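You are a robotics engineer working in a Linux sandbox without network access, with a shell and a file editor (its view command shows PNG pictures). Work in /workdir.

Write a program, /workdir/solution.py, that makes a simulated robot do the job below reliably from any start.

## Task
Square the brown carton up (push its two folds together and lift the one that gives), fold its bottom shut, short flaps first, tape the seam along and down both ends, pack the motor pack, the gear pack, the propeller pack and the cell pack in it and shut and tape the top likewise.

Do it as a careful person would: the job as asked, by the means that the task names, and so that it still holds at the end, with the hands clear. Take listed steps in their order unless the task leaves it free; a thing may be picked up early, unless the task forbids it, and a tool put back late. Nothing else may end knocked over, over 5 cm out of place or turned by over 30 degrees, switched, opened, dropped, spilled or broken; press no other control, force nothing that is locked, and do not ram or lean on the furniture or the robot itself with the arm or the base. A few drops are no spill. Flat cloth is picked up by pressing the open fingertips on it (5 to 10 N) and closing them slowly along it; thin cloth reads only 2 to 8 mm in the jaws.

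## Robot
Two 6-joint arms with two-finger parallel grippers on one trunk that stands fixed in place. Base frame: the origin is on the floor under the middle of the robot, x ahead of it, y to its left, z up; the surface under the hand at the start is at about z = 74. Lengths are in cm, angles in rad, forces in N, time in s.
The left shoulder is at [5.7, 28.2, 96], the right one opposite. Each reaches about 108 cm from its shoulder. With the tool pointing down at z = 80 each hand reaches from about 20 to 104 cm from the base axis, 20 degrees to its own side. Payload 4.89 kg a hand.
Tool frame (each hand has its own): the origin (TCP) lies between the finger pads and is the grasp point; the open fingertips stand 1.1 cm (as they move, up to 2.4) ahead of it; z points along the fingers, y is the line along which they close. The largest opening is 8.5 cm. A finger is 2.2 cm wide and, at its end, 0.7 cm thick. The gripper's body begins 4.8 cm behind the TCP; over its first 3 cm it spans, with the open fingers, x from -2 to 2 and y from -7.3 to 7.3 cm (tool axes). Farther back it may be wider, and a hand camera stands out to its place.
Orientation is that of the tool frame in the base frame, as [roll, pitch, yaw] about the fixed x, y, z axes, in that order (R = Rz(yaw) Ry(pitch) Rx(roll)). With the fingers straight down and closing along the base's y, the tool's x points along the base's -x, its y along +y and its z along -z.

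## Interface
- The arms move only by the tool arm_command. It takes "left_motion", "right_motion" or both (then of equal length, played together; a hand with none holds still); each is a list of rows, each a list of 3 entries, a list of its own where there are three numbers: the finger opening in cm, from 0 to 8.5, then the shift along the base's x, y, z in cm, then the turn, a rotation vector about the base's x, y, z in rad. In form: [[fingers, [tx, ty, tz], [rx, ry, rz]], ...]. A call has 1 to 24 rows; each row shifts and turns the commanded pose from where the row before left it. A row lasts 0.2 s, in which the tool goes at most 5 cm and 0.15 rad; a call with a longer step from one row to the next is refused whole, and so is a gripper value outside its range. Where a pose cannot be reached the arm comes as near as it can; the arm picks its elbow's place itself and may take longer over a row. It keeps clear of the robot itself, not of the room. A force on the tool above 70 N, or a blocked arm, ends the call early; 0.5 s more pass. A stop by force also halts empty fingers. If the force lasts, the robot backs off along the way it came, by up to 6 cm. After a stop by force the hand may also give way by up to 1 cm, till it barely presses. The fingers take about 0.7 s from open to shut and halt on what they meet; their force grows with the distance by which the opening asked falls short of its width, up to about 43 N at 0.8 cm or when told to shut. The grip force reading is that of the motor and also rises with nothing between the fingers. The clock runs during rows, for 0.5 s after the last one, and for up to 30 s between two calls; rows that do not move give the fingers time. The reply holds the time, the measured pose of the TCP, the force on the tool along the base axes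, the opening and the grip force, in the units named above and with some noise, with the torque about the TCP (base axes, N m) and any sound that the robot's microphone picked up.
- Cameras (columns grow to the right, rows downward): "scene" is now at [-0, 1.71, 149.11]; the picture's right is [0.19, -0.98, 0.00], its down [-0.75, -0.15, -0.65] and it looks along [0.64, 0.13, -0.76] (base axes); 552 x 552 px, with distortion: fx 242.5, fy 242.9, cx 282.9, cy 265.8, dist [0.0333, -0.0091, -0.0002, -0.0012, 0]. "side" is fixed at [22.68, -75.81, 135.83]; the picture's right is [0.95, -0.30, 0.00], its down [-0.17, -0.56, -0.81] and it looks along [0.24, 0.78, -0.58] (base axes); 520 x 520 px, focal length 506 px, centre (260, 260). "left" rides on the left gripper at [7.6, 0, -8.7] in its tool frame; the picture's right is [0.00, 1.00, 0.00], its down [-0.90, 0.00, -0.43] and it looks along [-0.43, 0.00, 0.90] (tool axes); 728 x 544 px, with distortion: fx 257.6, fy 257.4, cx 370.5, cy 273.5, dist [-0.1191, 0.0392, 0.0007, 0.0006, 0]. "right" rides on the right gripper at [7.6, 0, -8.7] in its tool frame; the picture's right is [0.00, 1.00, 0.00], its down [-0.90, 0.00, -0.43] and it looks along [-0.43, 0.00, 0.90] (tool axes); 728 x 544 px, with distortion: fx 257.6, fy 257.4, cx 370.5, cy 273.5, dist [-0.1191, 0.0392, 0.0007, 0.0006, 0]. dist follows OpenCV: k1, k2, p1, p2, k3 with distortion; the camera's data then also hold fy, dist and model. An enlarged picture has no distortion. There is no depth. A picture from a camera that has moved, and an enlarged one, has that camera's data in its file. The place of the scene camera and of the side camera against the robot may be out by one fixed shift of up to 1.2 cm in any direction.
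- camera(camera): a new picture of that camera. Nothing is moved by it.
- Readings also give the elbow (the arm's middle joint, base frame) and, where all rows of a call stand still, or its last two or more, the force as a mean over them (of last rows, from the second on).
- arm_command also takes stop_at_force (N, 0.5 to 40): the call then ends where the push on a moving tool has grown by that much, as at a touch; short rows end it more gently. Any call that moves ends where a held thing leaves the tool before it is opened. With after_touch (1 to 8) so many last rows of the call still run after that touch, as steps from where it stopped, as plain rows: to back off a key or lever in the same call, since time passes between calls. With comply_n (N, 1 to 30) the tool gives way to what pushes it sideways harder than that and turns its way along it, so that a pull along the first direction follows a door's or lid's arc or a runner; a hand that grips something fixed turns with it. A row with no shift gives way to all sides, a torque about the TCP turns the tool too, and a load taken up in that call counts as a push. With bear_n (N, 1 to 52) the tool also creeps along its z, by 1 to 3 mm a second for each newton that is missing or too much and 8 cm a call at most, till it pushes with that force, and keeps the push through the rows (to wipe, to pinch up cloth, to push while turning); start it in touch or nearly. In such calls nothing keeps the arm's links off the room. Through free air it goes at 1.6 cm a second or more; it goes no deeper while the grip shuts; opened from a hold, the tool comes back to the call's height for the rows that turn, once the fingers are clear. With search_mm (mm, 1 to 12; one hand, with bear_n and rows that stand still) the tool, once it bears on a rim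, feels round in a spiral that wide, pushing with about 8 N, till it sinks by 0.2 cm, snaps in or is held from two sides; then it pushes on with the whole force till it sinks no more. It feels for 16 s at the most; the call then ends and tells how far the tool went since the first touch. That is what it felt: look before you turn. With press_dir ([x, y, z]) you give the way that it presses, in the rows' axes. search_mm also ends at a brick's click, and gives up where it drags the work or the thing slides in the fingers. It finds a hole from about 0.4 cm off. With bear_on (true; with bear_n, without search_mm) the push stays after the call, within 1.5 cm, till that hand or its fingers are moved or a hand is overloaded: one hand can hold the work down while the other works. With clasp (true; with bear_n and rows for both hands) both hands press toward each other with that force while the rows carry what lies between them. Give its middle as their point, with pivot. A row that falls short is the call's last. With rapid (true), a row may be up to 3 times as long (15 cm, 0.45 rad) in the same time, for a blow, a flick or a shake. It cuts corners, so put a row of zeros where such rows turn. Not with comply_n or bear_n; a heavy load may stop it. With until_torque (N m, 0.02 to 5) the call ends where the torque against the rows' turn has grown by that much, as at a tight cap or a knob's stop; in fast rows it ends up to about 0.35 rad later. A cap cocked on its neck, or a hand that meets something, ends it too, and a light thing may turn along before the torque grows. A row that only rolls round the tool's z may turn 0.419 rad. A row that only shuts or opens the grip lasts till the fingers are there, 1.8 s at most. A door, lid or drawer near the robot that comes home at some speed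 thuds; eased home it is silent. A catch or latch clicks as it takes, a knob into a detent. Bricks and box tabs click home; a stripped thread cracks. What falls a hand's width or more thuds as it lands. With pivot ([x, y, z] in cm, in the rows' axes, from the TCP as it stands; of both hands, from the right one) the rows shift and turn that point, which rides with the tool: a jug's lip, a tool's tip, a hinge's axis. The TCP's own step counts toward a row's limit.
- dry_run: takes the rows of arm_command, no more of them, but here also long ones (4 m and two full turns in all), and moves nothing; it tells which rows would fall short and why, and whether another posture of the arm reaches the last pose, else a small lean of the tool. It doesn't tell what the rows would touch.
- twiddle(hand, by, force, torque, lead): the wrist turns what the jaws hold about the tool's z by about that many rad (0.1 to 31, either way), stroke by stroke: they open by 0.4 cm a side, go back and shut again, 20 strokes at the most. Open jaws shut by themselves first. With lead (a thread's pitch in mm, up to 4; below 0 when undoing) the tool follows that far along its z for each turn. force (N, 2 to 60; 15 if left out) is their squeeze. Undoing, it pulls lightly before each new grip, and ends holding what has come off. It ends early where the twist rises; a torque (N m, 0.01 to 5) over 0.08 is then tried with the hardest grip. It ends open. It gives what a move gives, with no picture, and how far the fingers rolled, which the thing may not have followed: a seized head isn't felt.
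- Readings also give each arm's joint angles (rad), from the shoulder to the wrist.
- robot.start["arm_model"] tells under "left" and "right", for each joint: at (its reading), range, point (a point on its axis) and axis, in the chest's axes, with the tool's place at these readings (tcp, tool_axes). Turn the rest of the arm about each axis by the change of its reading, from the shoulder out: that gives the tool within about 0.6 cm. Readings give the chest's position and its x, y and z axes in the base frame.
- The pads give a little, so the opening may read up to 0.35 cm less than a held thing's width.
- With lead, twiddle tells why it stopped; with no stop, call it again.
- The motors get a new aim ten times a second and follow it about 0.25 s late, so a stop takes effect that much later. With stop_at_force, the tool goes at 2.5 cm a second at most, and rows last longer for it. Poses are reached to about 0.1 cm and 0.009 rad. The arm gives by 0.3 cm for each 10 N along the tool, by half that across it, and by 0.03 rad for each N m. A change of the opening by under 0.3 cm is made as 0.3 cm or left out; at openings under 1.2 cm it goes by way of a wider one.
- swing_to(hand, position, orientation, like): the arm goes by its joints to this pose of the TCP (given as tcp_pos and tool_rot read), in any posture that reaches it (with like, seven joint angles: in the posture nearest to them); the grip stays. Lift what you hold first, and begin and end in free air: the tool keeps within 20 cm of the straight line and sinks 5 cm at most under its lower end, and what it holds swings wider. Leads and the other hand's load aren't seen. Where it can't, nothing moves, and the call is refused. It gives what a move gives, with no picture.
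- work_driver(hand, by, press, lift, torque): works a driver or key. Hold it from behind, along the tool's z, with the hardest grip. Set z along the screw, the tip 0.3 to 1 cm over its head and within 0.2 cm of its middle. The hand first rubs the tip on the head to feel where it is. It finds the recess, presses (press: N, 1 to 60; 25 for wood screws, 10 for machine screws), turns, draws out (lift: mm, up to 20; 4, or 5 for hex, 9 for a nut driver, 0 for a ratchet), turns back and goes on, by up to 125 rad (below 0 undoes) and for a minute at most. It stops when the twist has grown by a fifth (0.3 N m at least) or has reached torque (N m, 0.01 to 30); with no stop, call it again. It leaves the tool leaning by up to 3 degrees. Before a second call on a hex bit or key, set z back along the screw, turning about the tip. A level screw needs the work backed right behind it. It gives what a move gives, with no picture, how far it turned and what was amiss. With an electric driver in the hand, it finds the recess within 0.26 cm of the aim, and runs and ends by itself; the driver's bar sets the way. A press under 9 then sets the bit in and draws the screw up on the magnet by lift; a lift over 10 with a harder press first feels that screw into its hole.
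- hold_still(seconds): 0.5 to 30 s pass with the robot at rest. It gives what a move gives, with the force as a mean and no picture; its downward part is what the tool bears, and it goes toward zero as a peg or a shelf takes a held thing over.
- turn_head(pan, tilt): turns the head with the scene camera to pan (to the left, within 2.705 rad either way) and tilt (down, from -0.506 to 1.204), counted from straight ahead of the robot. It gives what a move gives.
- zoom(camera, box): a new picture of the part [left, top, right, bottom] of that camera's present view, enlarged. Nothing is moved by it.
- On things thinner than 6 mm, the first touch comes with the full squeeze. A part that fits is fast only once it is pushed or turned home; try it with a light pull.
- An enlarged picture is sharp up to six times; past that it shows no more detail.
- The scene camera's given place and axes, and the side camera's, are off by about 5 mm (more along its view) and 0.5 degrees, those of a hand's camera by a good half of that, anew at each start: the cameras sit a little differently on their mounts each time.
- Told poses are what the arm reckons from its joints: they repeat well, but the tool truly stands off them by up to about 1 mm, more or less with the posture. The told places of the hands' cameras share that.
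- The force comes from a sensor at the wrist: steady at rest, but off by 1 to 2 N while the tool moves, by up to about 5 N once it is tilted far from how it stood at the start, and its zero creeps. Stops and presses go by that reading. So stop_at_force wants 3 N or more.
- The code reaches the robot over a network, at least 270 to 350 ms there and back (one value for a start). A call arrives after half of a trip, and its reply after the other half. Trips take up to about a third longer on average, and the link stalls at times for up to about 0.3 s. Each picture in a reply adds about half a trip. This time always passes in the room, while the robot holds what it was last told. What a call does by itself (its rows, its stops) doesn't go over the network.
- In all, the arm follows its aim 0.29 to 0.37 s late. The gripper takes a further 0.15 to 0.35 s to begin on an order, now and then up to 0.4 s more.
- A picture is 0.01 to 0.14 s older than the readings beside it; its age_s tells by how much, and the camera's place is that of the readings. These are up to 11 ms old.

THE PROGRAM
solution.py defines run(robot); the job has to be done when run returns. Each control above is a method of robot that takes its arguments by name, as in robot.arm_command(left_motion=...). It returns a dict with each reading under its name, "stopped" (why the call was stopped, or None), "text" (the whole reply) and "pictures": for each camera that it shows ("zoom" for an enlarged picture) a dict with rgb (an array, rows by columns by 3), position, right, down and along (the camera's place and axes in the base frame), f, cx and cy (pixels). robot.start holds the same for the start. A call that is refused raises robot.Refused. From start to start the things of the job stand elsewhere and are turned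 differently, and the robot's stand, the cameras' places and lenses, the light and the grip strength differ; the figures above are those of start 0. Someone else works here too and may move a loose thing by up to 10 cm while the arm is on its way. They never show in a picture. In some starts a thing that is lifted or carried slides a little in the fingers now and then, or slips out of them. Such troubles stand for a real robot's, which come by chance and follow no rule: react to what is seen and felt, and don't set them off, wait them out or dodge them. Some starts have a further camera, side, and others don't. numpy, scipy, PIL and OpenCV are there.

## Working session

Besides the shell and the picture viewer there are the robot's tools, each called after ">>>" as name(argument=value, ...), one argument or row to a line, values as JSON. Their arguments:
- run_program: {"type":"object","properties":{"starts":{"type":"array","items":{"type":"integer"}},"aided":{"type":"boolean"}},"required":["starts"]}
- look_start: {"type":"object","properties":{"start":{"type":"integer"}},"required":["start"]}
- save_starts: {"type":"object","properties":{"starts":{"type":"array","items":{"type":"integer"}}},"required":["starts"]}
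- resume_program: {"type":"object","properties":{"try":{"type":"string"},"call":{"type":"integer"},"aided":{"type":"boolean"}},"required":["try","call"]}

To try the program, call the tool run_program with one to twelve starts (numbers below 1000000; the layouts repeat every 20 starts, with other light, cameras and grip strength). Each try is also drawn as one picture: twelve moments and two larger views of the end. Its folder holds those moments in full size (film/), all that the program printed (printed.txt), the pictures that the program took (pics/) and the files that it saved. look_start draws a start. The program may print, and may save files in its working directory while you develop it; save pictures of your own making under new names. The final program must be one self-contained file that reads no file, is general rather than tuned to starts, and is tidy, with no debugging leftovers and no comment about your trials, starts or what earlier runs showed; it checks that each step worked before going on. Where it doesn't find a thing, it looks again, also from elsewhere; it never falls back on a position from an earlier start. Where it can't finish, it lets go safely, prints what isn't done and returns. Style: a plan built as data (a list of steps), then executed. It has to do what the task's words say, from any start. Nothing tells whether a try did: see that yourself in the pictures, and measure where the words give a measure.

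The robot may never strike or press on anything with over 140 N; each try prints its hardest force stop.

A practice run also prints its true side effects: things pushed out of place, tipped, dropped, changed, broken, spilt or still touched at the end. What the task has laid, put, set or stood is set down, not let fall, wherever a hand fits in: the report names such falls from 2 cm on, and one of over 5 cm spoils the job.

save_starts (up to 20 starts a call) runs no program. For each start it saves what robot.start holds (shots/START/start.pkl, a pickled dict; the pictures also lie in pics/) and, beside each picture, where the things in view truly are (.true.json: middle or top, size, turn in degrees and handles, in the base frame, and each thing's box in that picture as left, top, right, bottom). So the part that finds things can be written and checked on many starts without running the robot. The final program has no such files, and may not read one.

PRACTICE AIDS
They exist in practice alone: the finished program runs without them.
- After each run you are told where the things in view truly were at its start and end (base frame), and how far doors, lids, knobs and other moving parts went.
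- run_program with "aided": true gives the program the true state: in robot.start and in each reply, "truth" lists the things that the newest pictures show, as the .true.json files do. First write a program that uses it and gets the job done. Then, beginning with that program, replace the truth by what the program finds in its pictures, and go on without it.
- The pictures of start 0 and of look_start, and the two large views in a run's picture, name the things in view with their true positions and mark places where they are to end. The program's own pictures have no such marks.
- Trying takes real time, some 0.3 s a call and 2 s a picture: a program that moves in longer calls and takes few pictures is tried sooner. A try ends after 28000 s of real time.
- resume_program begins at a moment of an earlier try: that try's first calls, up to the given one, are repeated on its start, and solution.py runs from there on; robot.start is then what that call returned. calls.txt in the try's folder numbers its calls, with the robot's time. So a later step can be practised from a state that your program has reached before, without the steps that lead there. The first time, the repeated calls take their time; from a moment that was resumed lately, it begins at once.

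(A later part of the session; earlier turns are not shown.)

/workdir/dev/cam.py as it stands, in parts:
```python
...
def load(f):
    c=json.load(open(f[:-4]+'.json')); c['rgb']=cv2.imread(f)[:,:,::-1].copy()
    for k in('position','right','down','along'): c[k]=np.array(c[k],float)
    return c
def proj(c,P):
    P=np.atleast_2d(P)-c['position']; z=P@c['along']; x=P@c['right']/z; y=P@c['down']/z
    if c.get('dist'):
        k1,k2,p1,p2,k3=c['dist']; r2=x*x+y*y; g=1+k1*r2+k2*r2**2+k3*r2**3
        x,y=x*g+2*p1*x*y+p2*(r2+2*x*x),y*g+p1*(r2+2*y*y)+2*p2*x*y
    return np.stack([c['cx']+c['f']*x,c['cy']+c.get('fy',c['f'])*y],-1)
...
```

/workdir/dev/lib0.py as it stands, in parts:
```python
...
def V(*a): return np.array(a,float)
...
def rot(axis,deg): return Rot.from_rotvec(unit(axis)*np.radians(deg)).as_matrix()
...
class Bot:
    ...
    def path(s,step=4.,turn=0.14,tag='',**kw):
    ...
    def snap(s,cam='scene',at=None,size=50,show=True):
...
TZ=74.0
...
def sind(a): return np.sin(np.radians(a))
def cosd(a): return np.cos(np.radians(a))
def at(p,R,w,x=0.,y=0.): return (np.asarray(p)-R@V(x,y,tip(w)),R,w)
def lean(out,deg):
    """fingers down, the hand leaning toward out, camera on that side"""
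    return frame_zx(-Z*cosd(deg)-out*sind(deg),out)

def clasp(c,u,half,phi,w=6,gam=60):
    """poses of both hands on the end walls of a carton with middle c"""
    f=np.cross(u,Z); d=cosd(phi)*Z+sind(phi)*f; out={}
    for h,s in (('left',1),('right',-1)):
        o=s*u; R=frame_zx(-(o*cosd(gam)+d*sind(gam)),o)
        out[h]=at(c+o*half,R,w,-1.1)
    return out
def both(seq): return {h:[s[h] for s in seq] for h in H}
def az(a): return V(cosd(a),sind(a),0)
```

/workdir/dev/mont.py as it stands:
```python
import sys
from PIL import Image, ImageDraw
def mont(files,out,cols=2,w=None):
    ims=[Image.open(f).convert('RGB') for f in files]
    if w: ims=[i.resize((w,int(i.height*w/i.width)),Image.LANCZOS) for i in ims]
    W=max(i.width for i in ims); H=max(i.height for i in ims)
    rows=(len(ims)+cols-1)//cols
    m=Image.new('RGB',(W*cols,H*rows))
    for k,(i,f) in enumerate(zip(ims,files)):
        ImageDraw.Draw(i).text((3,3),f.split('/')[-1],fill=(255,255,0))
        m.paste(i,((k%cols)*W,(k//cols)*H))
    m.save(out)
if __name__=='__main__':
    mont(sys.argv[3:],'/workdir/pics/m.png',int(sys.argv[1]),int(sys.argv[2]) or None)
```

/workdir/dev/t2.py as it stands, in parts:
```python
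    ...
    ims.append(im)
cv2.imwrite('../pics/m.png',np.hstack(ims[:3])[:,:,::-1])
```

>>> resume_program(
  try="runs/015_start17",
  call=9,
  aided=true,
)

```text
start 17: the program ran to its end; ended at 40 s after 11 calls; force stops 0; side effects: kit carton right is still touched; kit carton left is still touched; picture: runs/017_start17/film.png
truly, at the start (base frame, cm): brown carton middle [50.5, -20.0, 74.2], turned -90.0 degrees; motor pack middle [67.3, 20.5, 75.9], turned -78.0 degrees; brown carton inside top [46.5, -20.0, 81.8], turned -90.0 degrees; gear pack middle [58.5, 18.6, 75.7], turned -78.0 degrees; propeller pack middle [69.9, 8.8, 75.6], turned -78.0 degrees; cell pack middle [61.1, 6.9, 76.0], turned -78.0 degrees; packing tray middle [64.2, 13.7, 74.7], turned -168.0 degrees; brown carton back top flap middle [58.9, -35.0, 75.1], turned to 0.0 degrees (shut 90.0, open 0.0); carton leaflet middle [80.5, -27.5, 87.3], turned -90.0 degrees; brown carton back wall middle [50.5, -35.0, 75.1], turned to 178.0 degrees (shut 90.0, open 0.0); brown carton front top flap middle [58.9, -20.0, 74.2], turned to 0.0 degrees (shut 90.0, open 0.0); brown carton back bottom flap middle [42.1, -35.0, 75.1], turned to 0.0 degrees (shut 90.0, open 0.0); brown carton left top flap middle [58.5, -17.0, 74.8], turned to 0.0 degrees (shut 90.0, open 0.0); brown carton left wall middle [50.5, -17.0, 74.8], turned to 2.0 degrees (shut 90.0, open 0.0); blue tape gun middle [55.6, -59.4, 76.9], turned 0.0 degrees; brown carton front bottom flap middle [42.1, -20.0, 74.2], turned to 0.0 degrees (shut 90.0, open 0.0)
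truly, at the end (base frame, cm): brown carton middle [50.3, -24.8, 74.2], turned -89.0 degrees; motor pack middle [67.3, 20.5, 75.9], turned -78.0 degrees; brown carton inside top [46.3, -24.8, 81.8], turned -89.0 degrees; gear pack middle [58.5, 18.6, 75.7], turned -78.0 degrees; propeller pack middle [69.9, 8.8, 75.6], turned -78.0 degrees; cell pack middle [61.1, 6.9, 76.0], turned -78.0 degrees; brown carton left wall middle [50.2, -16.6, 81.5], turned to 70.4 degrees (shut 90.0, open 0.0); brown carton right wall middle [50.4, -38.0, 81.4], turned to 70.4 degrees (shut 90.0, open 0.0); brown carton right bottom flap middle [42.5, -38.1, 81.4], turned to -0.0 degrees (shut 90.0, open 0.0); brown carton left bottom flap middle [42.2, -16.7, 81.5], turned to 0.0 degrees (shut 90.0, open 0.0); brown carton left top flap middle [58.2, -16.5, 81.5], turned to 0.0 degrees (shut 90.0, open 0.0); brown carton right top flap middle [58.4, -37.9, 81.4], turned to -0.0 degrees (shut 90.0, open 0.0); brown carton back wall middle [50.4, -29.8, 88.7], turned to 109.6 degrees (shut 90.0, open 0.0); brown carton back bottom flap middle [42.0, -29.9, 88.7], turned to 0.0 degrees (shut 90.0, open 0.0); brown carton front bottom flap middle [41.9, -24.9, 74.2], turned to 0.1 degrees (shut 90.0, open 0.0); brown carton back top flap middle [58.7, -29.7, 88.7], turned to 0.0 degrees (shut 90.0, open 0.0)
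truly, parts that move: brown carton back top flap turns from 90 (shut) to 0 (open) degrees: 0 at the start, 0 to 0 on the way, 0 at the end; brown carton back wall turns from 90 (shut) to 0 (open) degrees: 178 at the start, 55.8 to 178 on the way, 109.6 at the end; brown carton front top flap turns from 90 (shut) to 0 (open) degrees: 0 at the start, 0 to 0 on the way, 0 at the end; brown carton back bottom flap turns from 90 (shut) to 0 (open) degrees: 0 at the start, 0 to 0 on the way, 0 at the end; brown carton left top flap turns from 90 (shut) to 0 (open) degrees: 0 at the start, 0 to 0 on the way, 0 at the end; brown carton left wall turns from 90 (shut) to 0 (open) degrees: 2 at the start, 2 to 124.2 on the way, 70.4 at the end; brown carton front bottom flap turns from 90 (shut) to 0 (open) degrees: 0 at the start, 0 to 0.1 on the way, 0.1 at the end; brown carton right wall turns from 90 (shut) to 0 (open) degrees: 101.2 at the start, 68.7 to 124.2 on the way, 70.4 at the end
24s  R[ 49.81 -27.37  87.56] F[ 0.1 -1.3  0.7] w7.6
   T brown[50.5, -27.2, 74.2] -90 0 bbf=0 btf=0 bw=56 fbf=0 lbf=0 ltf=0 lw=124 rbf=-0 rtf=-0 rw=124
30s  R[ 49.79 -40.25  98.22] F[ 0.2  0.  -0.1] w7.5
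   T brown[50.5, -27.0, 74.2] -90 0 bbf=0 btf=0 bw=111 fbf=0 lbf=0 ltf=0 lw=69 rbf=-0 rtf=-0 rw=69
36s  L[49.55 -9.22 82.44] F[-3.6  1.1  0.3] w6.0 R[ 49.54 -44.83  82.34] F[-0.7 -3.1  1.7] w6.0
   T brown[50.5, -27.0, 74.2] -90 0 blue [55.6, -59.4, 76.9] 0 0 bbf=0 btf=0 bw=111 fbf=0 lbf=0 ltf=0 lw=69 rbf=-0 rtf=-0 rw=69
38s  L[ 49.54 -13.19  82.46] F[-4.   0.7  0.7] w6.0 ERR [-0.05  0.74  0.09] 0.01 R[ 49.53 -41.21  82.39] F[-0.5 -3.5  1.5] w6.0 ERR [-0.06 -1.14  0.02] 0.01
   T brown[50.3, -24.7, 74.2] -89 0 bbf=0 btf=0 bw=110 fbf=0 lbf=0 ltf=0 lw=70 rbf=-0 rtf=-0 rw=70
40s  L[ 49.57 -13.69  82.49] F[-3.5  2.5  0.9] w6.0 ERR [-0.02  0.84  0.12] 0.01 R[ 49.53 -41.25  82.38] F[-0.5 -4.7  1. ] w6.0 ERR [-0.06 -1.78  0.01] 0.01
   T brown[50.3, -24.8, 74.2] -89 0 bbf=0 btf=0 bw=110 fbf=0 lbf=0 ltf=0 lw=70 rbf=-0 rtf=-0 rw=70
```

```bash
cd /workdir; ls runs/017_start17/pics; cat runs/017_start17/calls.txt | tail -12; python3 dev/mont.py 2 560 $(ls runs/017_start17/pics/*zoom.png | tail -1) runs/017_start17/film/11*.png
```

```text
014_zoom.json
014_zoom.png
016_scene.json
016_scene.png
017_zoom.json
017_zoom.png
020_zoom.json
020_zoom.png
023_zoom.json
023_zoom.png
025_zoom.json
025_zoom.png
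027_zoom.json
027_zoom.png
9 21.1 s zoom
10 24.2 s arm_command
11 24.6 s camera
12 25.0 s zoom
13 30.3 s arm_command
14 30.7 s zoom
15 35.5 s arm_command
16 35.8 s zoom
17 37.9 s arm_command
18 38.2 s zoom
19 39.9 s arm_command
20 40.2 s zoom
```

View /workdir/pics/m.png

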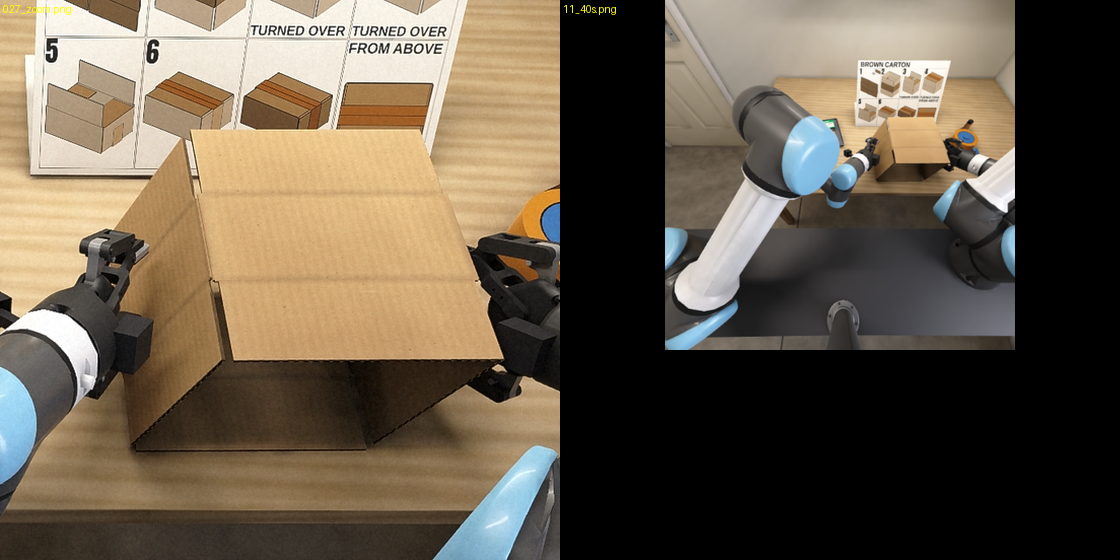

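```bash
cd /workdir/dev; cat > e11.py <<'EOF'
def run(robot):
    b=Bot(robot)
    ex,ey=X,Y
    c=V(50.5,-27.0,TZ+7.85)
    b.path(**both([clasp(c,ey,11.2,-60)]),step=0.8)
    print(b.last['text'])
    r=robot.hold_still(seconds=1); print(r['left_tcp_pos'],r['right_tcp_pos'],r['left_wrist_force'],r['right_wrist_force'])
    r=robot.dry_run(left_motion=[[6,[0,-1,0],[0,0,0]]],right_motion=[[6,[0,1,0],[0,0,0]]]); print(r['text'])
EOF
cat lib0.py e11.py > ../solution.py
```

```text
(no output)
```

>>> resume_program(
  try="runs/017_start17",
  call=16,
)

```text
start 17: the program ran to its end; ended at 40 s after 3 calls; force stops 0; side effects: kit carton right is still touched; kit carton left is still touched; picture: runs/018_start17/film.png
truly, at the start (base frame, cm): brown carton middle [50.5, -20.0, 74.2], turned -90.0 degrees; motor pack middle [67.3, 20.5, 75.9], turned -78.0 degrees; brown carton inside top [46.5, -20.0, 81.8], turned -90.0 degrees; gear pack middle [58.5, 18.6, 75.7], turned -78.0 degrees; propeller pack middle [69.9, 8.8, 75.6], turned -78.0 degrees; cell pack middle [61.1, 6.9, 76.0], turned -78.0 degrees; packing tray middle [64.2, 13.7, 74.7], turned -168.0 degrees; brown carton back top flap middle [58.9, -35.0, 75.1], turned to 0.0 degrees (shut 90.0, open 0.0); carton leaflet middle [80.5, -27.5, 87.3], turned -90.0 degrees; brown carton back wall middle [50.5, -35.0, 75.1], turned to 178.0 degrees (shut 90.0, open 0.0); brown carton front top flap middle [58.9, -20.0, 74.2], turned to 0.0 degrees (shut 90.0, open 0.0); brown carton back bottom flap middle [42.1, -35.0, 75.1], turned to 0.0 degrees (shut 90.0, open 0.0); brown carton left top flap middle [58.5, -17.0, 74.8], turned to 0.0 degrees (shut 90.0, open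 0.0); brown carton left wall middle [50.5, -17.0, 74.8], turned to 2.0 degrees (shut 90.0, open 0.0); blue tape gun middle [55.6, -59.4, 76.9], turned 0.0 degrees; brown carton front bottom flap middle [42.1, -20.0, 74.2], turned to 0.0 degrees (shut 90.0, open 0.0)
truly, at the end (base frame, cm): brown carton middle [50.3, -25.6, 74.2], turned -89.0 degrees; motor pack middle [67.3, 20.5, 75.9], turned -78.0 degrees; brown carton inside top [46.4, -25.6, 81.8], turned -89.0 degrees; gear pack middle [58.5, 18.6, 75.7], turned -78.0 degrees; propeller pack middle [69.9, 8.8, 75.6], turned -78.0 degrees; cell pack middle [61.1, 6.9, 76.0], turned -78.0 degrees; brown carton left wall middle [50.1, -16.3, 81.8], turned to 79.0 degrees (shut 90.0, open 0.0); brown carton right wall middle [50.6, -37.7, 81.7], turned to 79.0 degrees (shut 90.0, open 0.0); brown carton right bottom flap middle [42.6, -37.8, 81.7], turned to -0.0 degrees (shut 90.0, open 0.0); brown carton left bottom flap middle [42.1, -16.5, 81.8], turned to 0.0 degrees (shut 90.0, open 0.0); brown carton left top flap middle [58.1, -16.1, 81.8], turned to 0.0 degrees (shut 90.0, open 0.0); brown carton right top flap middle [58.6, -37.5, 81.7], turned to -0.0 degrees (shut 90.0, open 0.0); brown carton back wall middle [50.4, -28.4, 89.3], turned to 101.0 degrees (shut 90.0, open 0.0); brown carton back bottom flap middle [42.0, -28.6, 89.3], turned to 0.0 degrees (shut 90.0, open 0.0); brown carton front bottom flap middle [41.9, -25.7, 74.2], turned to 0.1 degrees (shut 90.0, open 0.0); brown carton back top flap middle [58.8, -28.2, 89.3], turned to 0.0 degrees (shut 90.0, open 0.0)
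truly, parts that move: brown carton back top flap turns from 90 (shut) to 0 (open) degrees: 0 at the start, 0 to 0 on the way, 0 at the end; brown carton back wall turns from 90 (shut) to 0 (open) degrees: 178 at the start, 55.8 to 178 on the way, 101 at the end; brown carton front top flap turns from 90 (shut) to 0 (open) degrees: 0 at the start, 0 to 0 on the way, 0 at the end; brown carton back bottom flap turns from 90 (shut) to 0 (open) degrees: 0 at the start, 0 to 0 on the way, 0 at the end; brown carton left top flap turns from 90 (shut) to 0 (open) degrees: 0 at the start, 0 to 0 on the way, 0 at the end; brown carton left wall turns from 90 (shut) to 0 (open) degrees: 2 at the start, 2 to 124.2 on the way, 79 at the end; brown carton front bottom flap turns from 90 (shut) to 0 (open) degrees: 0 at the start, 0 to 0.1 on the way, 0.1 at the end; brown carton right wall turns from 90 (shut) to 0 (open) degrees: 101.2 at the start, 68.7 to 124.2 on the way, 79 at the end
38s  L[ 49.59 -13.79  82.47] F[-3.9  3.7  2.5] w6.0 R[ 49.58 -40.33  82.34] F[-0.6 -5.1  1.4] w6.0
clock: 38.1
left_tcp_pos: [49.59, -13.79, 82.47]
left_tool_rot: [2.033, 0.248, 1.11]
left_wrist_force: [-3.9, 3.7, 2.5]
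left_wrist_torque: [0.25, -0.09, 0.07]
left_gripper_width: 6.04
left_gripper_force: 0.0
left_joint angles: [0.778, 0.922, 0.0, 1.948, 3.985, 1.747, -1.211]
left_elbow: [29.6, 17.81, 121.7]
right_tcp_pos: [49.58, -40.33, 82.34]
right_tool_rot: [-2.035, 0.255, -1.107]
right_wrist_force: [-0.6, -5.1, 1.4]
right_wrist_torque: [0.21, 0.0, 0.39]
right_gripper_width: 6.04
right_gripper_force: 0.7
right_joint angles: [-0.899, 0.73, 0.0, 2.782, 3.679, 0.456, -2.67]
right_elbow: [24.21, -63.69, 127.71]
left joints allow a turn about the tool's z of: [1.745, -4.189]
right joints allow a turn about the tool's z of: [5.585, -0.349]
chest position: [-0.01, -0.0, 96.01]
chest axes: [[1.0, 0.0, 0.0], [0.0, 1.0, -0.0001], [0.0, 0.0001, 1.0]]
head pan, tilt: [0.0, 1.019]
[49.58, -13.8, 82.46] [49.57, -40.28, 82.35] [-3.7, 3.3, 2.8] [-0.2, -5.4, 1.9]
right hand would fall short: row 1 (row 1: the arm would meet the robot's body; short by 1.0 cm and 0.0 rad; no clear posture reaches the last pose from here; it does with the tool turned by [-0.017, -0.157, -0.209] rad about the base axes)
```

```bash
cd /workdir/dev; cat > topdown.py <<'EOF'
import json,numpy as np,cv2,glob,pickle
from cam import *
tiles=[]
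S=2.6
for n in range(20):
    f=glob.glob(f'../shots/{n}/pics/*scene.png')[0]; c=load(f)
    xs=np.arange(105,-5,-1/S); ys=np.arange(65,-85,-1/S)
    Pg=np.stack(np.meshgrid(xs,ys,indexing='ij')+[np.full((len(xs),len(ys)),74.)],-1) if False else np.dstack([*np.meshgrid(xs,ys,indexing='ij'),np.full((len(xs),len(ys)),74.)])
    uv=proj(c,Pg.reshape(-1,3)).reshape(len(xs),len(ys),2).astype(np.float32)
    im=cv2.remap(c['rgb'],uv[...,0],uv[...,1],cv2.INTER_LINEAR)
    px=lambda p:(int((65-p[1])*S),int((105-p[0])*S))
    for y in(42,-42):
        cv2.circle(im,px((6,y)),5,(255,0,0),-1); cv2.circle(im,px((6,y)),int(32*S),(255,0,0),1)
    seen={}
    for tf in glob.glob(f'../shots/{n}/pics/*.true.json'):
        T=json.load(open(tf)); T=T if isinstance(T,list) else T.get('things',T)
        for t in T: seen[t['name']]=t
    for k,t in seen.items():
        if k in('brown carton','packing tray','blue tape gun','carton leaflet'): cv2.circle(im,px(t['centre']),3,(0,255,0),-1)
    cv2.putText(im,str(n),(3,20),0,0.7,(255,255,0),2)
    tiles.append(im)
m=np.vstack([np.hstack(tiles[i:i+4]) for i in range(0,20,4)])
cv2.imwrite('../pics/m.png',m[:,:,::-1]); print(m.shape)
EOF
python3 topdown.py
```

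```text
(1430, 1564, 3)
```

View /workdir/pics/m.png

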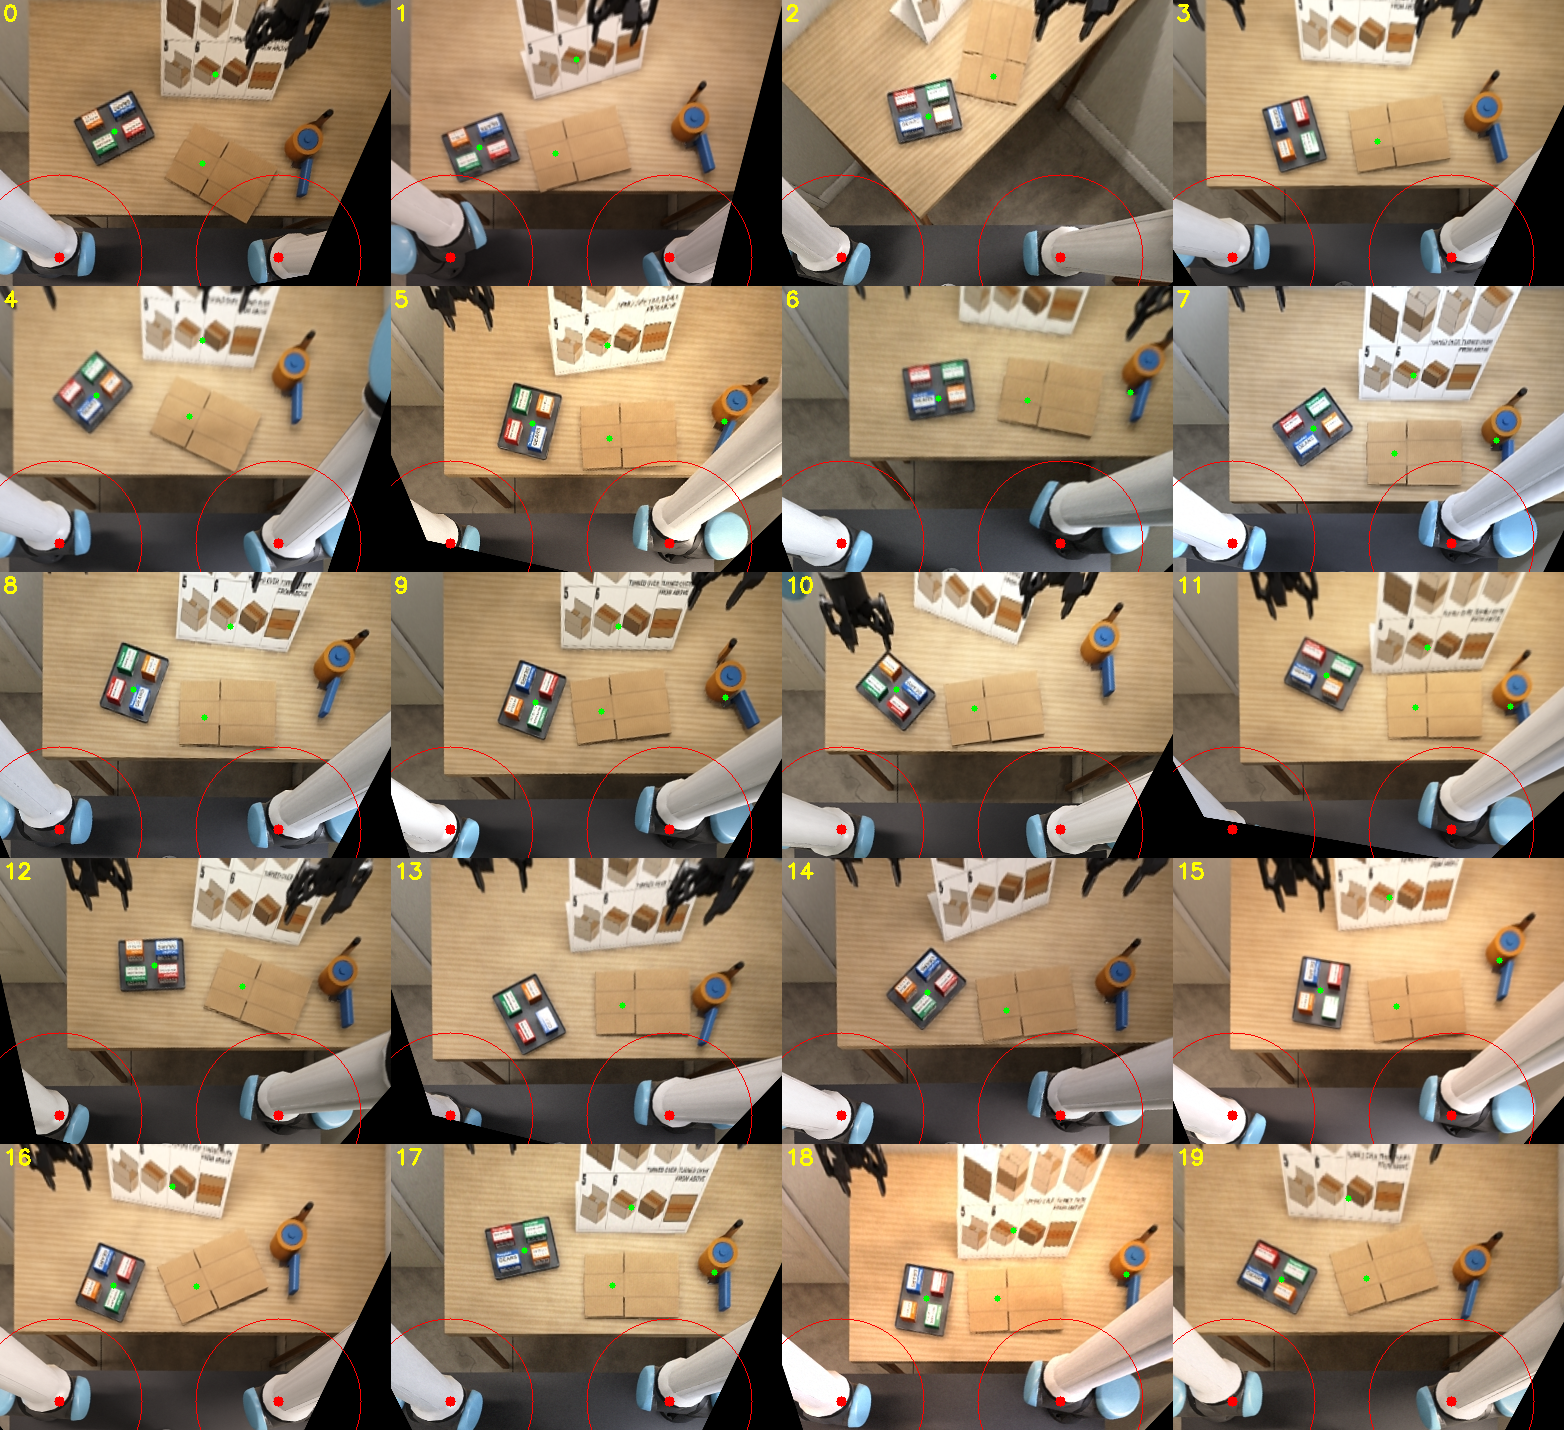

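```bash
cd /workdir/dev; cat >> lib0.py <<'EOF'

def square(b,O,ey):
    ex=np.cross(ey,Z); C=O+Z*8
    def P(y,z,x=0): return O+ey*y+Z*z+ex*x
    def L(y,z=0.2,t=0): return at(P(y,z),lean(ey,t),6,-1.1)
    wr=7.5
    def Rr(y,z=0.2,yaw=0,t=15):
        R=rot(Z,-yaw)@rot(ey,t)@lean(-ey,0)
        s=np.sign(R[:,1]@rot(Z,-yaw)@ex)
        return at(P(y,z,0.4),R,wr,-1.1,s*wr/2)
    b.path(left=[L(19.5,18),L(19.5,0.25)],right=[Rr(-19.5,18),Rr(-19.5,0.4)],step=5)
    b.path(left=[L(17.2,0.25)],right=[Rr(-17.2,0.4)],step=0.5)
    W=[(6,.8,0,0),(10,.65,0,0),(15,.5,0,0),(20,.35,0,0),(30,.2,0,0),(45,0,0,0),(55,0,5,0),(60,0,10,30),(65,0,15,60),(70,0,20,90),(80,0,28,90),(90,0,35,90),(98,0,43,90),(110,0,45,90)]
    l=[];r=[]
    def yl(th): return 18.1-15*min(1,(1-cosd(th)))
    def corner(th,y0):
        drop=0.1+min(1,max(0,th-45)/45)*0.9
        return y0-21.2-0.5*sind(th)-15*cosd(th)+min(0,drop*cosd(th)/sind(th)),15*sind(th)-drop
    for th,pre,t,yaw in W:
        zc=0.25+2.2*sind(t)
        l.append(L(yl(th)-pre-zc*cosd(th)/sind(th)*(t>0),zc,t)); y,z=corner(th,yl(th)); r.append(Rr(y+pre,z,yaw))
    b.path(left=l[:5],right=r[:5],step=0.6)
    b.path(left=l[5:],right=r[5:],step=1.3)
    b.path(left=[L(yl(90)+3,2.5,45),L(yl(90)+10,9,40),L(yl(90)+22,18,10)],step=4)
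    b.snap('scene',C)
    b.path(right=[Rr(*corner(a,y0),90) for a,y0 in ((118,4.5),(126,6),(134,8),(136,10.8))],step=1.5)
    b.snap('scene',C)
    b.path(right=[Rr(*corner(a,10.5),90) for a in np.linspace(132,96,12)]+[Rr(corner(96,10.5)[0]-1,16,90),Rr(-16,22,90)],step=1)
    b.snap('scene',C)
EOF
cat > e12.py <<'EOF'
def run(robot):
    b=Bot(robot); t=b.T['brown carton']; ey=az(t['yaw']+180)
    O=np.array(t['centre'])-7.5*ey; O[2]=TZ
    square(b,O,ey)
    t=b.T['brown carton']; ey=az(t['yaw']+180); c=np.array(t['centre']); c[2]=TZ+7.85
    b.path(**both([clasp(c+Z*12,ey,18,-40),clasp(c,ey,15,-45)]))
    b.path(**both([clasp(c,ey,11.2,-45)]),step=0.8)
    b.snap('scene',c)
    b.path(**both([clasp(c,ey,10.5,-45)]),step=0.2)
    b.snap('scene',c)
EOF
cat lib0.py e12.py > ../solution.py
```

```text
(no output)
```

>>> run_program(
  starts=[10],
  aided=true,
)

```text
start 10: the program ran to its end; ended at 39 s after 16 calls; force stops 0; side effects: kit carton right is still touched; kit carton left is still touched; picture: runs/019_start10/film.png
truly, at the start (base frame, cm): brown carton middle [52.4, -9.2, 74.2], turned -82.0 degrees; motor pack middle [52.7, 19.3, 75.9], turned 49.0 degrees; brown carton inside top [48.5, -9.7, 81.8], turned -82.0 degrees; gear pack middle [59.5, 13.4, 75.7], turned 49.0 degrees; propeller pack middle [60.6, 28.4, 75.6], turned 49.0 degrees; cell pack middle [67.4, 22.5, 76.0], turned 49.0 degrees; packing tray middle [60.0, 20.9, 74.7], turned -41.0 degrees; brown carton back wall middle [54.4, -24.1, 75.1], turned to 178.0 degrees (shut 90.0, open 0.0); brown carton back top flap middle [62.7, -22.9, 75.1], turned to 0.0 degrees (shut 90.0, open 0.0); brown carton back bottom flap middle [46.1, -25.2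, 75.1], turned to 0.0 degrees (shut 90.0, open 0.0); brown carton front top flap middle [60.7, -8.1, 74.2], turned to 0.0 degrees (shut 90.0, open 0.0); brown carton left wall middle [52.0, -6.2, 74.8], turned to 2.0 degrees (shut 90.0, open 0.0); brown carton left top flap middle [59.9, -5.1, 74.8], turned to 0.0 degrees (shut 90.0, open 0.0); brown carton front bottom flap middle [44.1, -10.4, 74.2], turned to 0.0 degrees (shut 90.0, open 0.0); brown carton left bottom flap middle [44.1, -7.3, 74.8], turned to 0.0 degrees (shut 90.0, open 0.0)
truly, at the end (base frame, cm): brown carton middle [53.1, -15.7, 74.2], turned -81.0 degrees; motor pack middle [52.7, 19.3, 75.9], turned 49.0 degrees; brown carton inside top [49.1, -16.4, 81.9], turned -81.0 degrees; gear pack middle [59.5, 13.4, 75.7], turned 49.0 degrees; propeller pack middle [60.6, 28.4, 75.6], turned 49.0 degrees; cell pack middle [67.4, 22.5, 76.0], turned 49.0 degrees; brown carton left wall middle [51.4, -5.3, 81.9], turned to 88.8 degrees (shut 90.0, open 0.0); brown carton right wall middle [54.7, -26.4, 81.9], turned to 88.8 degrees (shut 90.0, open 0.0); brown carton right bottom flap middle [46.8, -27.7, 81.8], turned to -0.0 degrees (shut 90.0, open 0.0); brown carton left bottom flap middle [43.5, -6.6, 81.9], turned to -0.0 degrees (shut 90.0, open 0.0); brown carton left top flap middle [59.3, -4.1, 81.9], turned to -0.0 degrees (shut 90.0, open 0.0); brown carton right top flap middle [62.6, -25.2, 81.8], turned to -0.0 degrees (shut 90.0, open 0.0); brown carton back wall middle [53.1, -16.0, 89.5], turned to 91.2 degrees (shut 90.0, open 0.0); brown carton back bottom flap middle [44.8, -17.3, 89.5], turned to 0.0 degrees (shut 90.0, open 0.0); brown carton back top flap middle [61.4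, -14.7, 89.5], turned to 0.0 degrees (shut 90.0, open 0.0); brown carton front bottom flap middle [44.8, -17.0, 74.2], turned to 0.0 degrees (shut 90.0, open 0.0)
truly, parts that move: brown carton back wall turns from 90 (shut) to 0 (open) degrees: 178 at the start, 45 to 178 on the way, 91.2 at the end; brown carton back top flap turns from 90 (shut) to 0 (open) degrees: 0 at the start, 0 to 0 on the way, 0 at the end; brown carton back bottom flap turns from 90 (shut) to 0 (open) degrees: 0 at the start, 0 to 0 on the way, 0 at the end; brown carton front top flap turns from 90 (shut) to 0 (open) degrees: 0 at the start, 0 to 0.3 on the way, 0.3 at the end; brown carton left wall turns from 90 (shut) to 0 (open) degrees: 2 at the start, 2 to 135 on the way, 88.8 at the end; brown carton left top flap turns from 90 (shut) to 0 (open) degrees: 0 at the start, 0 to 0 on the way, -0 at the end; brown carton front bottom flap turns from 90 (shut) to 0 (open) degrees: 0 at the start, 0 to 0.1 on the way, 0 at the end; brown carton left bottom flap turns from 90 (shut) to 0 (open) degrees: 0 at the start, 0 to 0 on the way, -0 at the end
4s  L[50.56  3.74 76.06] F[0.5 0.1 0.3] w6.0 R[ 53.42 -37.38  76.65] F[-0.4 -0.8  0.2] w7.5
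6s  L[50.82  2.25 76.05] F[-2.7 25.9  4.2] w6.0 ERR [-0.08  0.76 -0.04] 0.02 R[ 53.33 -35.77  76.77] F[  3.9 -24.7  -0.7] w7.6 ERR [ 0.17 -0.62  0.04] 0.03
10s  L[51.03  0.35 75.99] F[-0.5  4.9 -1.3] w6.0 R[ 53.37 -36.15  83.76] F[ 0.3 -4.9  0.1] w7.5
    (left the tool) stopped in row 2 (ri
17s  L[ 52.65 -10.9   76.28] F[0.  1.8 0.1] w6.0 R[ 54.19 -27.1   89.48] F[ 0.4 -1.6  0.8] w7.6
20s  L[49.71  9.65 93.62] F[0.5 0.3 0.3] w6.0
   T brown[54.2, -23.2, 74.2] -82 0 bbf=0 btf=0 bw=74 fbf=0 ftf=0 lbf=-0 lw=106 rbf=-0 rtf=-0 rw=106
23s  R[ 52.45 -14.45  85.83] F[ 0.2 -1.6  2. ] w7.6
   T brown[53.2, -15.9, 74.2] -82 0 bbf=0 btf=0 bw=45 fbf=0 ftf=0 lbf=-0 lw=135 rbf=-0 rtf=-0 rw=135
30s  R[ 54.49 -29.33  98.28] F[-0.7  0.7 -0.7] w7.5
   T brown[53.2, -15.9, 74.2] -82 0 bbf=0 btf=0 bw=99 lbf=-0 ltf=-0 lw=81 rbf=-0 rtf=-0 rw=81
35s  L[50.09  0.78 82.58] F[-0.1  1.2  3. ] w6.0 R[ 54.89 -32.6   82.58] F[-1.4  1.7  0.6] w6.0
36s  L[50.65 -2.98 82.56] F[0.3 1.6 2.5] w6.0 R[ 54.37 -28.94  82.59] F[-0.5  0.4  0.9] w6.0
   T brown[52.9, -14.8, 74.2] -81 0 bbf=0 btf=0 bw=98 fbf=0 lbf=-0 ltf=-0 lw=82 rbf=-0 rtf=-0 rw=82
39s  L[50.66 -3.37 82.59] F[-1.9 12.6  2.6] w6.1 ERR [-0.09  0.38  0.  ] 0.01 R[ 54.3  -28.57  82.64] F[  1.4 -10.    0.1] w6.0 ERR [ 0.11 -0.31  0.05] 0.01
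   T brown[53.1, -15.7, 74.2] -81 0 bbf=0 btf=0 bw=91 fbf=0 lbf=-0 ltf=-0 lw=89 rbf=-0 rtf=-0 rw=89
```

```bash
cd /workdir/dev; cat >> lib0.py <<'EOF'

def flap_path(c,o,half,hz,angs,r,leans,w=0):
    """tip on the outer face of a flap hinged at c+o*half, height hz"""
    out=[]
    for a,t in zip(angs,leans):
        d=-o*sind(a)+Z*cosd(a); n=o*cosd(a)+Z*sind(a)
        out.append(at(V(c[0],c[1],hz)+o*half+d*r+n*0.25,lean(o,t),w,-1.1*np.clip((90-a+t)/20,-1,1)*0-1.1*(a+t<85)))
    return out
EOF
cat > e13.py <<'EOF'
def run(robot):
    b=Bot(robot); u0=az(98.5); c0=V(52.9,-15.8,TZ+7.85)
    for h in H: b.cmd[h]=clasp(c0,u0,10.5,-45)[h][:2]
    c1=V(50,-16,TZ+12.15)
    seq=[clasp(c0+Z*3,u0,10.5,-45)]
    for k in np.linspace(0,1,10): seq.append(clasp(c0+(c1-c0)*V(1,1,0)*k+Z*(6+3*sind(180*k)+1*k),az(98.5-48.5*k),10.5,-45+90*k))
    u=az(50); v=np.cross(Z,u)
    seq.append(clasp(c1+Z*0.1,u,10.5,45))
    b.path(**both(seq),step=1.5,turn=0.1)
    b.snap('scene',c1)
    b.path(**both([clasp(c1,u,11,45),clasp(c1,u,13,45)]),step=0.3)
    b.path(**both([clasp(c1+Z*3,u,16,30),clasp(c1+Z*12,u,16,0)]))
    b.snap('scene',c1)
    print(b.T['brown carton'])
    c=c1; hz=TZ+12.15+4.2
    A=[-20,0,20,45,70,90]; Ls=[35,35,35,30,25,20]
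    def fp(o,A,Ls,half=10.5,hz=hz,r=5.5):
        out=[]
        for a,t in zip(A,Ls):
            d=-o*sind(a)+Z*cosd(a); n=o*cosd(a)+Z*sind(a)
            out.append(at(V(c[0],c[1],hz)+o*half+d*r+n*0.2,lean(o,t),0,-1.1 if a+t<90 else 1.1))
        return out
    b.path(left=fp(u,A,Ls),right=fp(-u,A,Ls),step=1)
    b.snap('scene',c1)
    b.path(left=fp(u,[105,120,135],[15,12,10]),right=fp(-u,[105,120,135],[15,12,10]),step=0.5,stop_at_force=6)
    b.snap('scene',c1)
    b.path(left=[(b.cmd['left'][0]+Z*18+u*3,)],right=[(b.cmd['right'][0]+Z*18-u*3,)],step=1.5)
    b.snap('scene',c1)
EOF
cat lib0.py e13.py > ../solution.py; cat ../runs/019_start10/calls.txt | tail -2
```

```text
15 38.7 s arm_command
16 39.0 s zoom
```

>>> resume_program(
  try="runs/019_start10",
  call=16,
  aided=true,
)

```text
start 10: the program ran to its end; ended at 64 s after 12 calls; force stops 0; side effects: none; picture: runs/020_start10/film.png
truly, at the start (base frame, cm): brown carton middle [52.4, -9.2, 74.2], turned -82.0 degrees; motor pack middle [52.7, 19.3, 75.9], turned 49.0 degrees; brown carton inside top [48.5, -9.7, 81.8], turned -82.0 degrees; gear pack middle [59.5, 13.4, 75.7], turned 49.0 degrees; propeller pack middle [60.6, 28.4, 75.6], turned 49.0 degrees; cell pack middle [67.4, 22.5, 76.0], turned 49.0 degrees; packing tray middle [60.0, 20.9, 74.7], turned -41.0 degrees; brown carton back wall middle [54.4, -24.1, 75.1], turned to 178.0 degrees (shut 90.0, open 0.0); brown carton back top flap middle [62.7, -22.9, 75.1], turned to 0.0 degrees (shut 90.0, open 0.0); brown carton back bottom flap middle [46.1, -25.2, 75.1], turned to 0.0 degrees (shut 90.0, open 0.0); brown carton front top flap middle [60.7, -8.1, 74.2], turned to 0.0 degrees (shut 90.0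, open 0.0); brown carton left wall middle [52.0, -6.2, 74.8], turned to 2.0 degrees (shut 90.0, open 0.0); brown carton left top flap middle [59.9, -5.1, 74.8], turned to 0.0 degrees (shut 90.0, open 0.0); brown carton front bottom flap middle [44.1, -10.4, 74.2], turned to 0.0 degrees (shut 90.0, open 0.0); brown carton left bottom flap middle [44.1, -7.3, 74.8], turned to 0.0 degrees (shut 90.0, open 0.0)
truly, at the end (base frame, cm): brown carton middle [44.6, -10.9, 86.1], turned -130.0 degrees; motor pack middle [52.7, 19.3, 75.9], turned 49.0 degrees; brown carton inside top [50.4, -15.9, 90.1], turned -130.0 degrees; gear pack middle [59.5, 13.4, 75.7], turned 49.0 degrees; propeller pack middle [60.6, 28.4, 75.6], turned 49.0 degrees; cell pack middle [67.4, 22.5, 76.0], turned 49.0 degrees; brown carton right bottom flap middle [45.7, -21.6, 91.6], turned to 69.9 degrees (shut 90.0, open 0.0); brown carton left bottom flap middle [54.8, -10.7, 91.5], turned to 71.5 degrees (shut 90.0, open 0.0); brown carton back bottom flap middle [55.9, -21.3, 94.5], turned to 0.0 degrees (shut 90.0, open 0.0); brown carton front bottom flap middle [44.6, -10.9, 94.5], turned to 0.0 degrees (shut 90.0, open 0.0); brown carton left wall middle [57.2, -8.0, 86.1], turned to 87.9 degrees (shut 90.0, open 0.0); brown carton right wall middle [43.3, -24.3, 86.1], turned to 87.9 degrees (shut 90.0, open 0.0); brown carton back wall middle [55.9, -21.3, 86.1], turned to 92.1 degrees (shut 90.0, open 0.0); brown carton left top flap middle [57.2, -8.0, 78.2], turned to -0.0 degrees (shut 90.0, open 0.0); brown carton right top flap middle [43.3, -24.2, 78.2], turned to -0.0 degrees (shut 90.0, open 0.0); brown carton back top flap middle [55.9, -21.3, 77.8], turned to 0.8 degrees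 (shut 90.0, open 0.0)
truly, parts that move: brown carton back wall turns from 90 (shut) to 0 (open) degrees: 178 at the start, 45 to 178 on the way, 92.1 at the end; brown carton back top flap turns from 90 (shut) to 0 (open) degrees: 0 at the start, 0 to 0.9 on the way, 0.8 at the end; brown carton back bottom flap turns from 90 (shut) to 0 (open) degrees: 0 at the start, 0 to 0 on the way, 0 at the end; brown carton front top flap turns from 90 (shut) to 0 (open) degrees: 0 at the start, 0 to 0.3 on the way, 0.3 at the end; brown carton left wall turns from 90 (shut) to 0 (open) degrees: 2 at the start, 2 to 135 on the way, 87.9 at the end; brown carton left top flap turns from 90 (shut) to 0 (open) degrees: 0 at the start, 0 to 0 on the way, -0 at the end; brown carton front bottom flap turns from 90 (shut) to 0 (open) degrees: 0 at the start, 0 to 0.1 on the way, 0 at the end; brown carton left bottom flap turns from 90 (shut) to 0 (open) degrees: 0 at the start, 0 to 134.2 on the way, 71.5 at the end
45s  L[59.14 -6.68 87.  ] F[8.6 6.5 0.4] w6.1 ERR [0.62 0.32 0.01] 0.01 R[ 42.78 -26.17  87.01] F[-7.4 -5.8  0.5] w6.0
   T brown[44.6, -10.9, 86.3] -130 90 bbf=0 btf=0 bw=91 fbf=0 lbf=-0 ltf=-0 lw=89 rbf=-0 rtf=-0 rw=89
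49s  L[60.53 -5.04 86.83] F[ 2.6 -1.8  0. ] w6.0 ERR [ 0.4   0.04 -0.06] 0.01 R[ 41.36 -27.92  86.88] F[-0.8  1.6  0.8] w6.0 ERR [ 0.35 -0.05 -0.01] 0.01
52s  L[61.91 -2.28 99.08] F[ 0.8 -0.6  1.3] w6.0 ERR [ 0.42  0.03 -0.12] 0.01 R[ 38.8  -29.8   99.25] F[-0.5  0.  -0.8] w6.0 ERR [ 0.29 -0.11  0.05] 0.01
   T brown[44.5, -11.0, 86.1] -130 90 bbf=0 bw=91 fbf=0 ftf=0 lbf=-0 ltf=-0 lw=89 rbf=-0 rtf=-0 rw=89
{'name': 'brown carton', 'centre': [44.5, -11.0, 86.1], 'size': [21.0, 9.1, 0.4], 'yaw': -130.0, 'tilt': 90, 'foot_top_z': [81.6, 90.7]}
56s  L[ 53.51 -12.39  93.29] F[1.4 2.1 3.7] w0.0 ERR [ 0.43 -0.06  0.11] 0.01 R[ 47.29 -19.71  93.33] F[-1.6 -1.1  3. ] w0.0 ERR [ 0.37 -0.04  0.15] 0.01
   T brown[44.6, -11.0, 86.1] -131 90 bbf=0 btf=1 bw=92 fbf=0 lbf=88 ltf=-0 lw=88 rbf=88 rtf=-0 rw=88
60s  L[ 54.14 -11.65  89.09] F[-0.7 -0.9  2.8] w0.0 ERR [ 0.41 -0.1  -0.06] 0.01 R[ 46.64 -20.48  89.19] F[1.7 1.6 1.4] w0.0 ERR [ 0.37 -0.03  0.04] 0.01
   T brown[44.6, -11.0, 86.1] -131 90 bbf=0 btf=1 bw=92 fbf=0 lbf=134 ltf=-0 lw=88 rbf=132 rtf=-0 rw=88
64s  L[ 56.07  -9.25 107.03] F[ 0.1 -0.3  0.1] w0.0 ERR [ 0.41  0.01 -0.12] 0.01 R[ 44.65 -22.84 107.1 ] F[-0.6  0.1 -0.4] w0.0 ERR [ 0.31 -0.1  -0.05] 0.01
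   T brown[44.6, -10.9, 86.1] -130 90 bbf=0 btf=1 bw=92 fbf=0 lbf=72 ltf=-0 lw=88 rbf=70 rtf=-0 rw=88
```

```bash
cd /workdir/dev; cat > e14.py <<'EOF'
def run(robot):
    b=Bot(robot)
    b.snap('scene',V(68,-55,77),40); print(b.T.get('blue tape gun'))
    u=az(49.7); v=np.cross(Z,u); c=V(50.25,-16.1,0); hz=TZ+12.15+4.55
    def fp(o,a,t,du,r,w,yaw=0,lift=0.2):
        d=-o*sind(a)+Z*cosd(a); n=o*cosd(a)+Z*sind(a)
        return at(c+Z*hz+o*7.5+u*du+d*r+n*lift,rot(Z,yaw)@lean(o,t),w,-1.1 if a+t<90 else 1.1)
    b.path(left=[(c+Z*112+v*12+u*8,),fp(v,0,30,-2,14,8.5,0,3)],right=[(c+Z*112-v*12-u*8,),fp(-v,0,30,2,14,8.5,0,3)],step=4)
    A=[(-20,30,2,5),(0,30,2,5),(20,30,2,5),(45,35,2,5),(65,35,2.5,4.5),(80,35,3.5,4),(85,35,4.5,4)]
    b.path(left=[fp(v,a,t,-d,r,8.5) for a,t,d,r in A],right=[fp(-v,a,t,d,r,8.5) for a,t,d,r in A],step=1)
    b.snap('scene',c+Z*hz,40)
    b.path(left=[fp(v,90,35,-4.5,4,8.5,0,-0.3)],right=[fp(-v,90,35,4.5,4,8.5,0,-0.3)],step=0.2,stop_at_force=4)
    b.snap('scene',c+Z*hz,40)
    b.path(left=[fp(v,90,40,-4.5,4.5,8.5,0,0.7),fp(v,90,40,-4.5,7.5,8.5,-27,0.7)],step=1.5)
    b.path(left=[fp(v,90,40,-4.5,7.5,8.5,-27,-0.5)],step=0.2,stop_at_force=6)
    b.path(right=[fp(-v,90,30,4.5,0,8.5,0,12)])
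    b.snap('scene',c+Z*hz,40)
EOF
cat lib0.py e14.py > ../solution.py; cat ../runs/020_start10/calls.txt | tail -1
```

```text
28 64.0 s zoom
```

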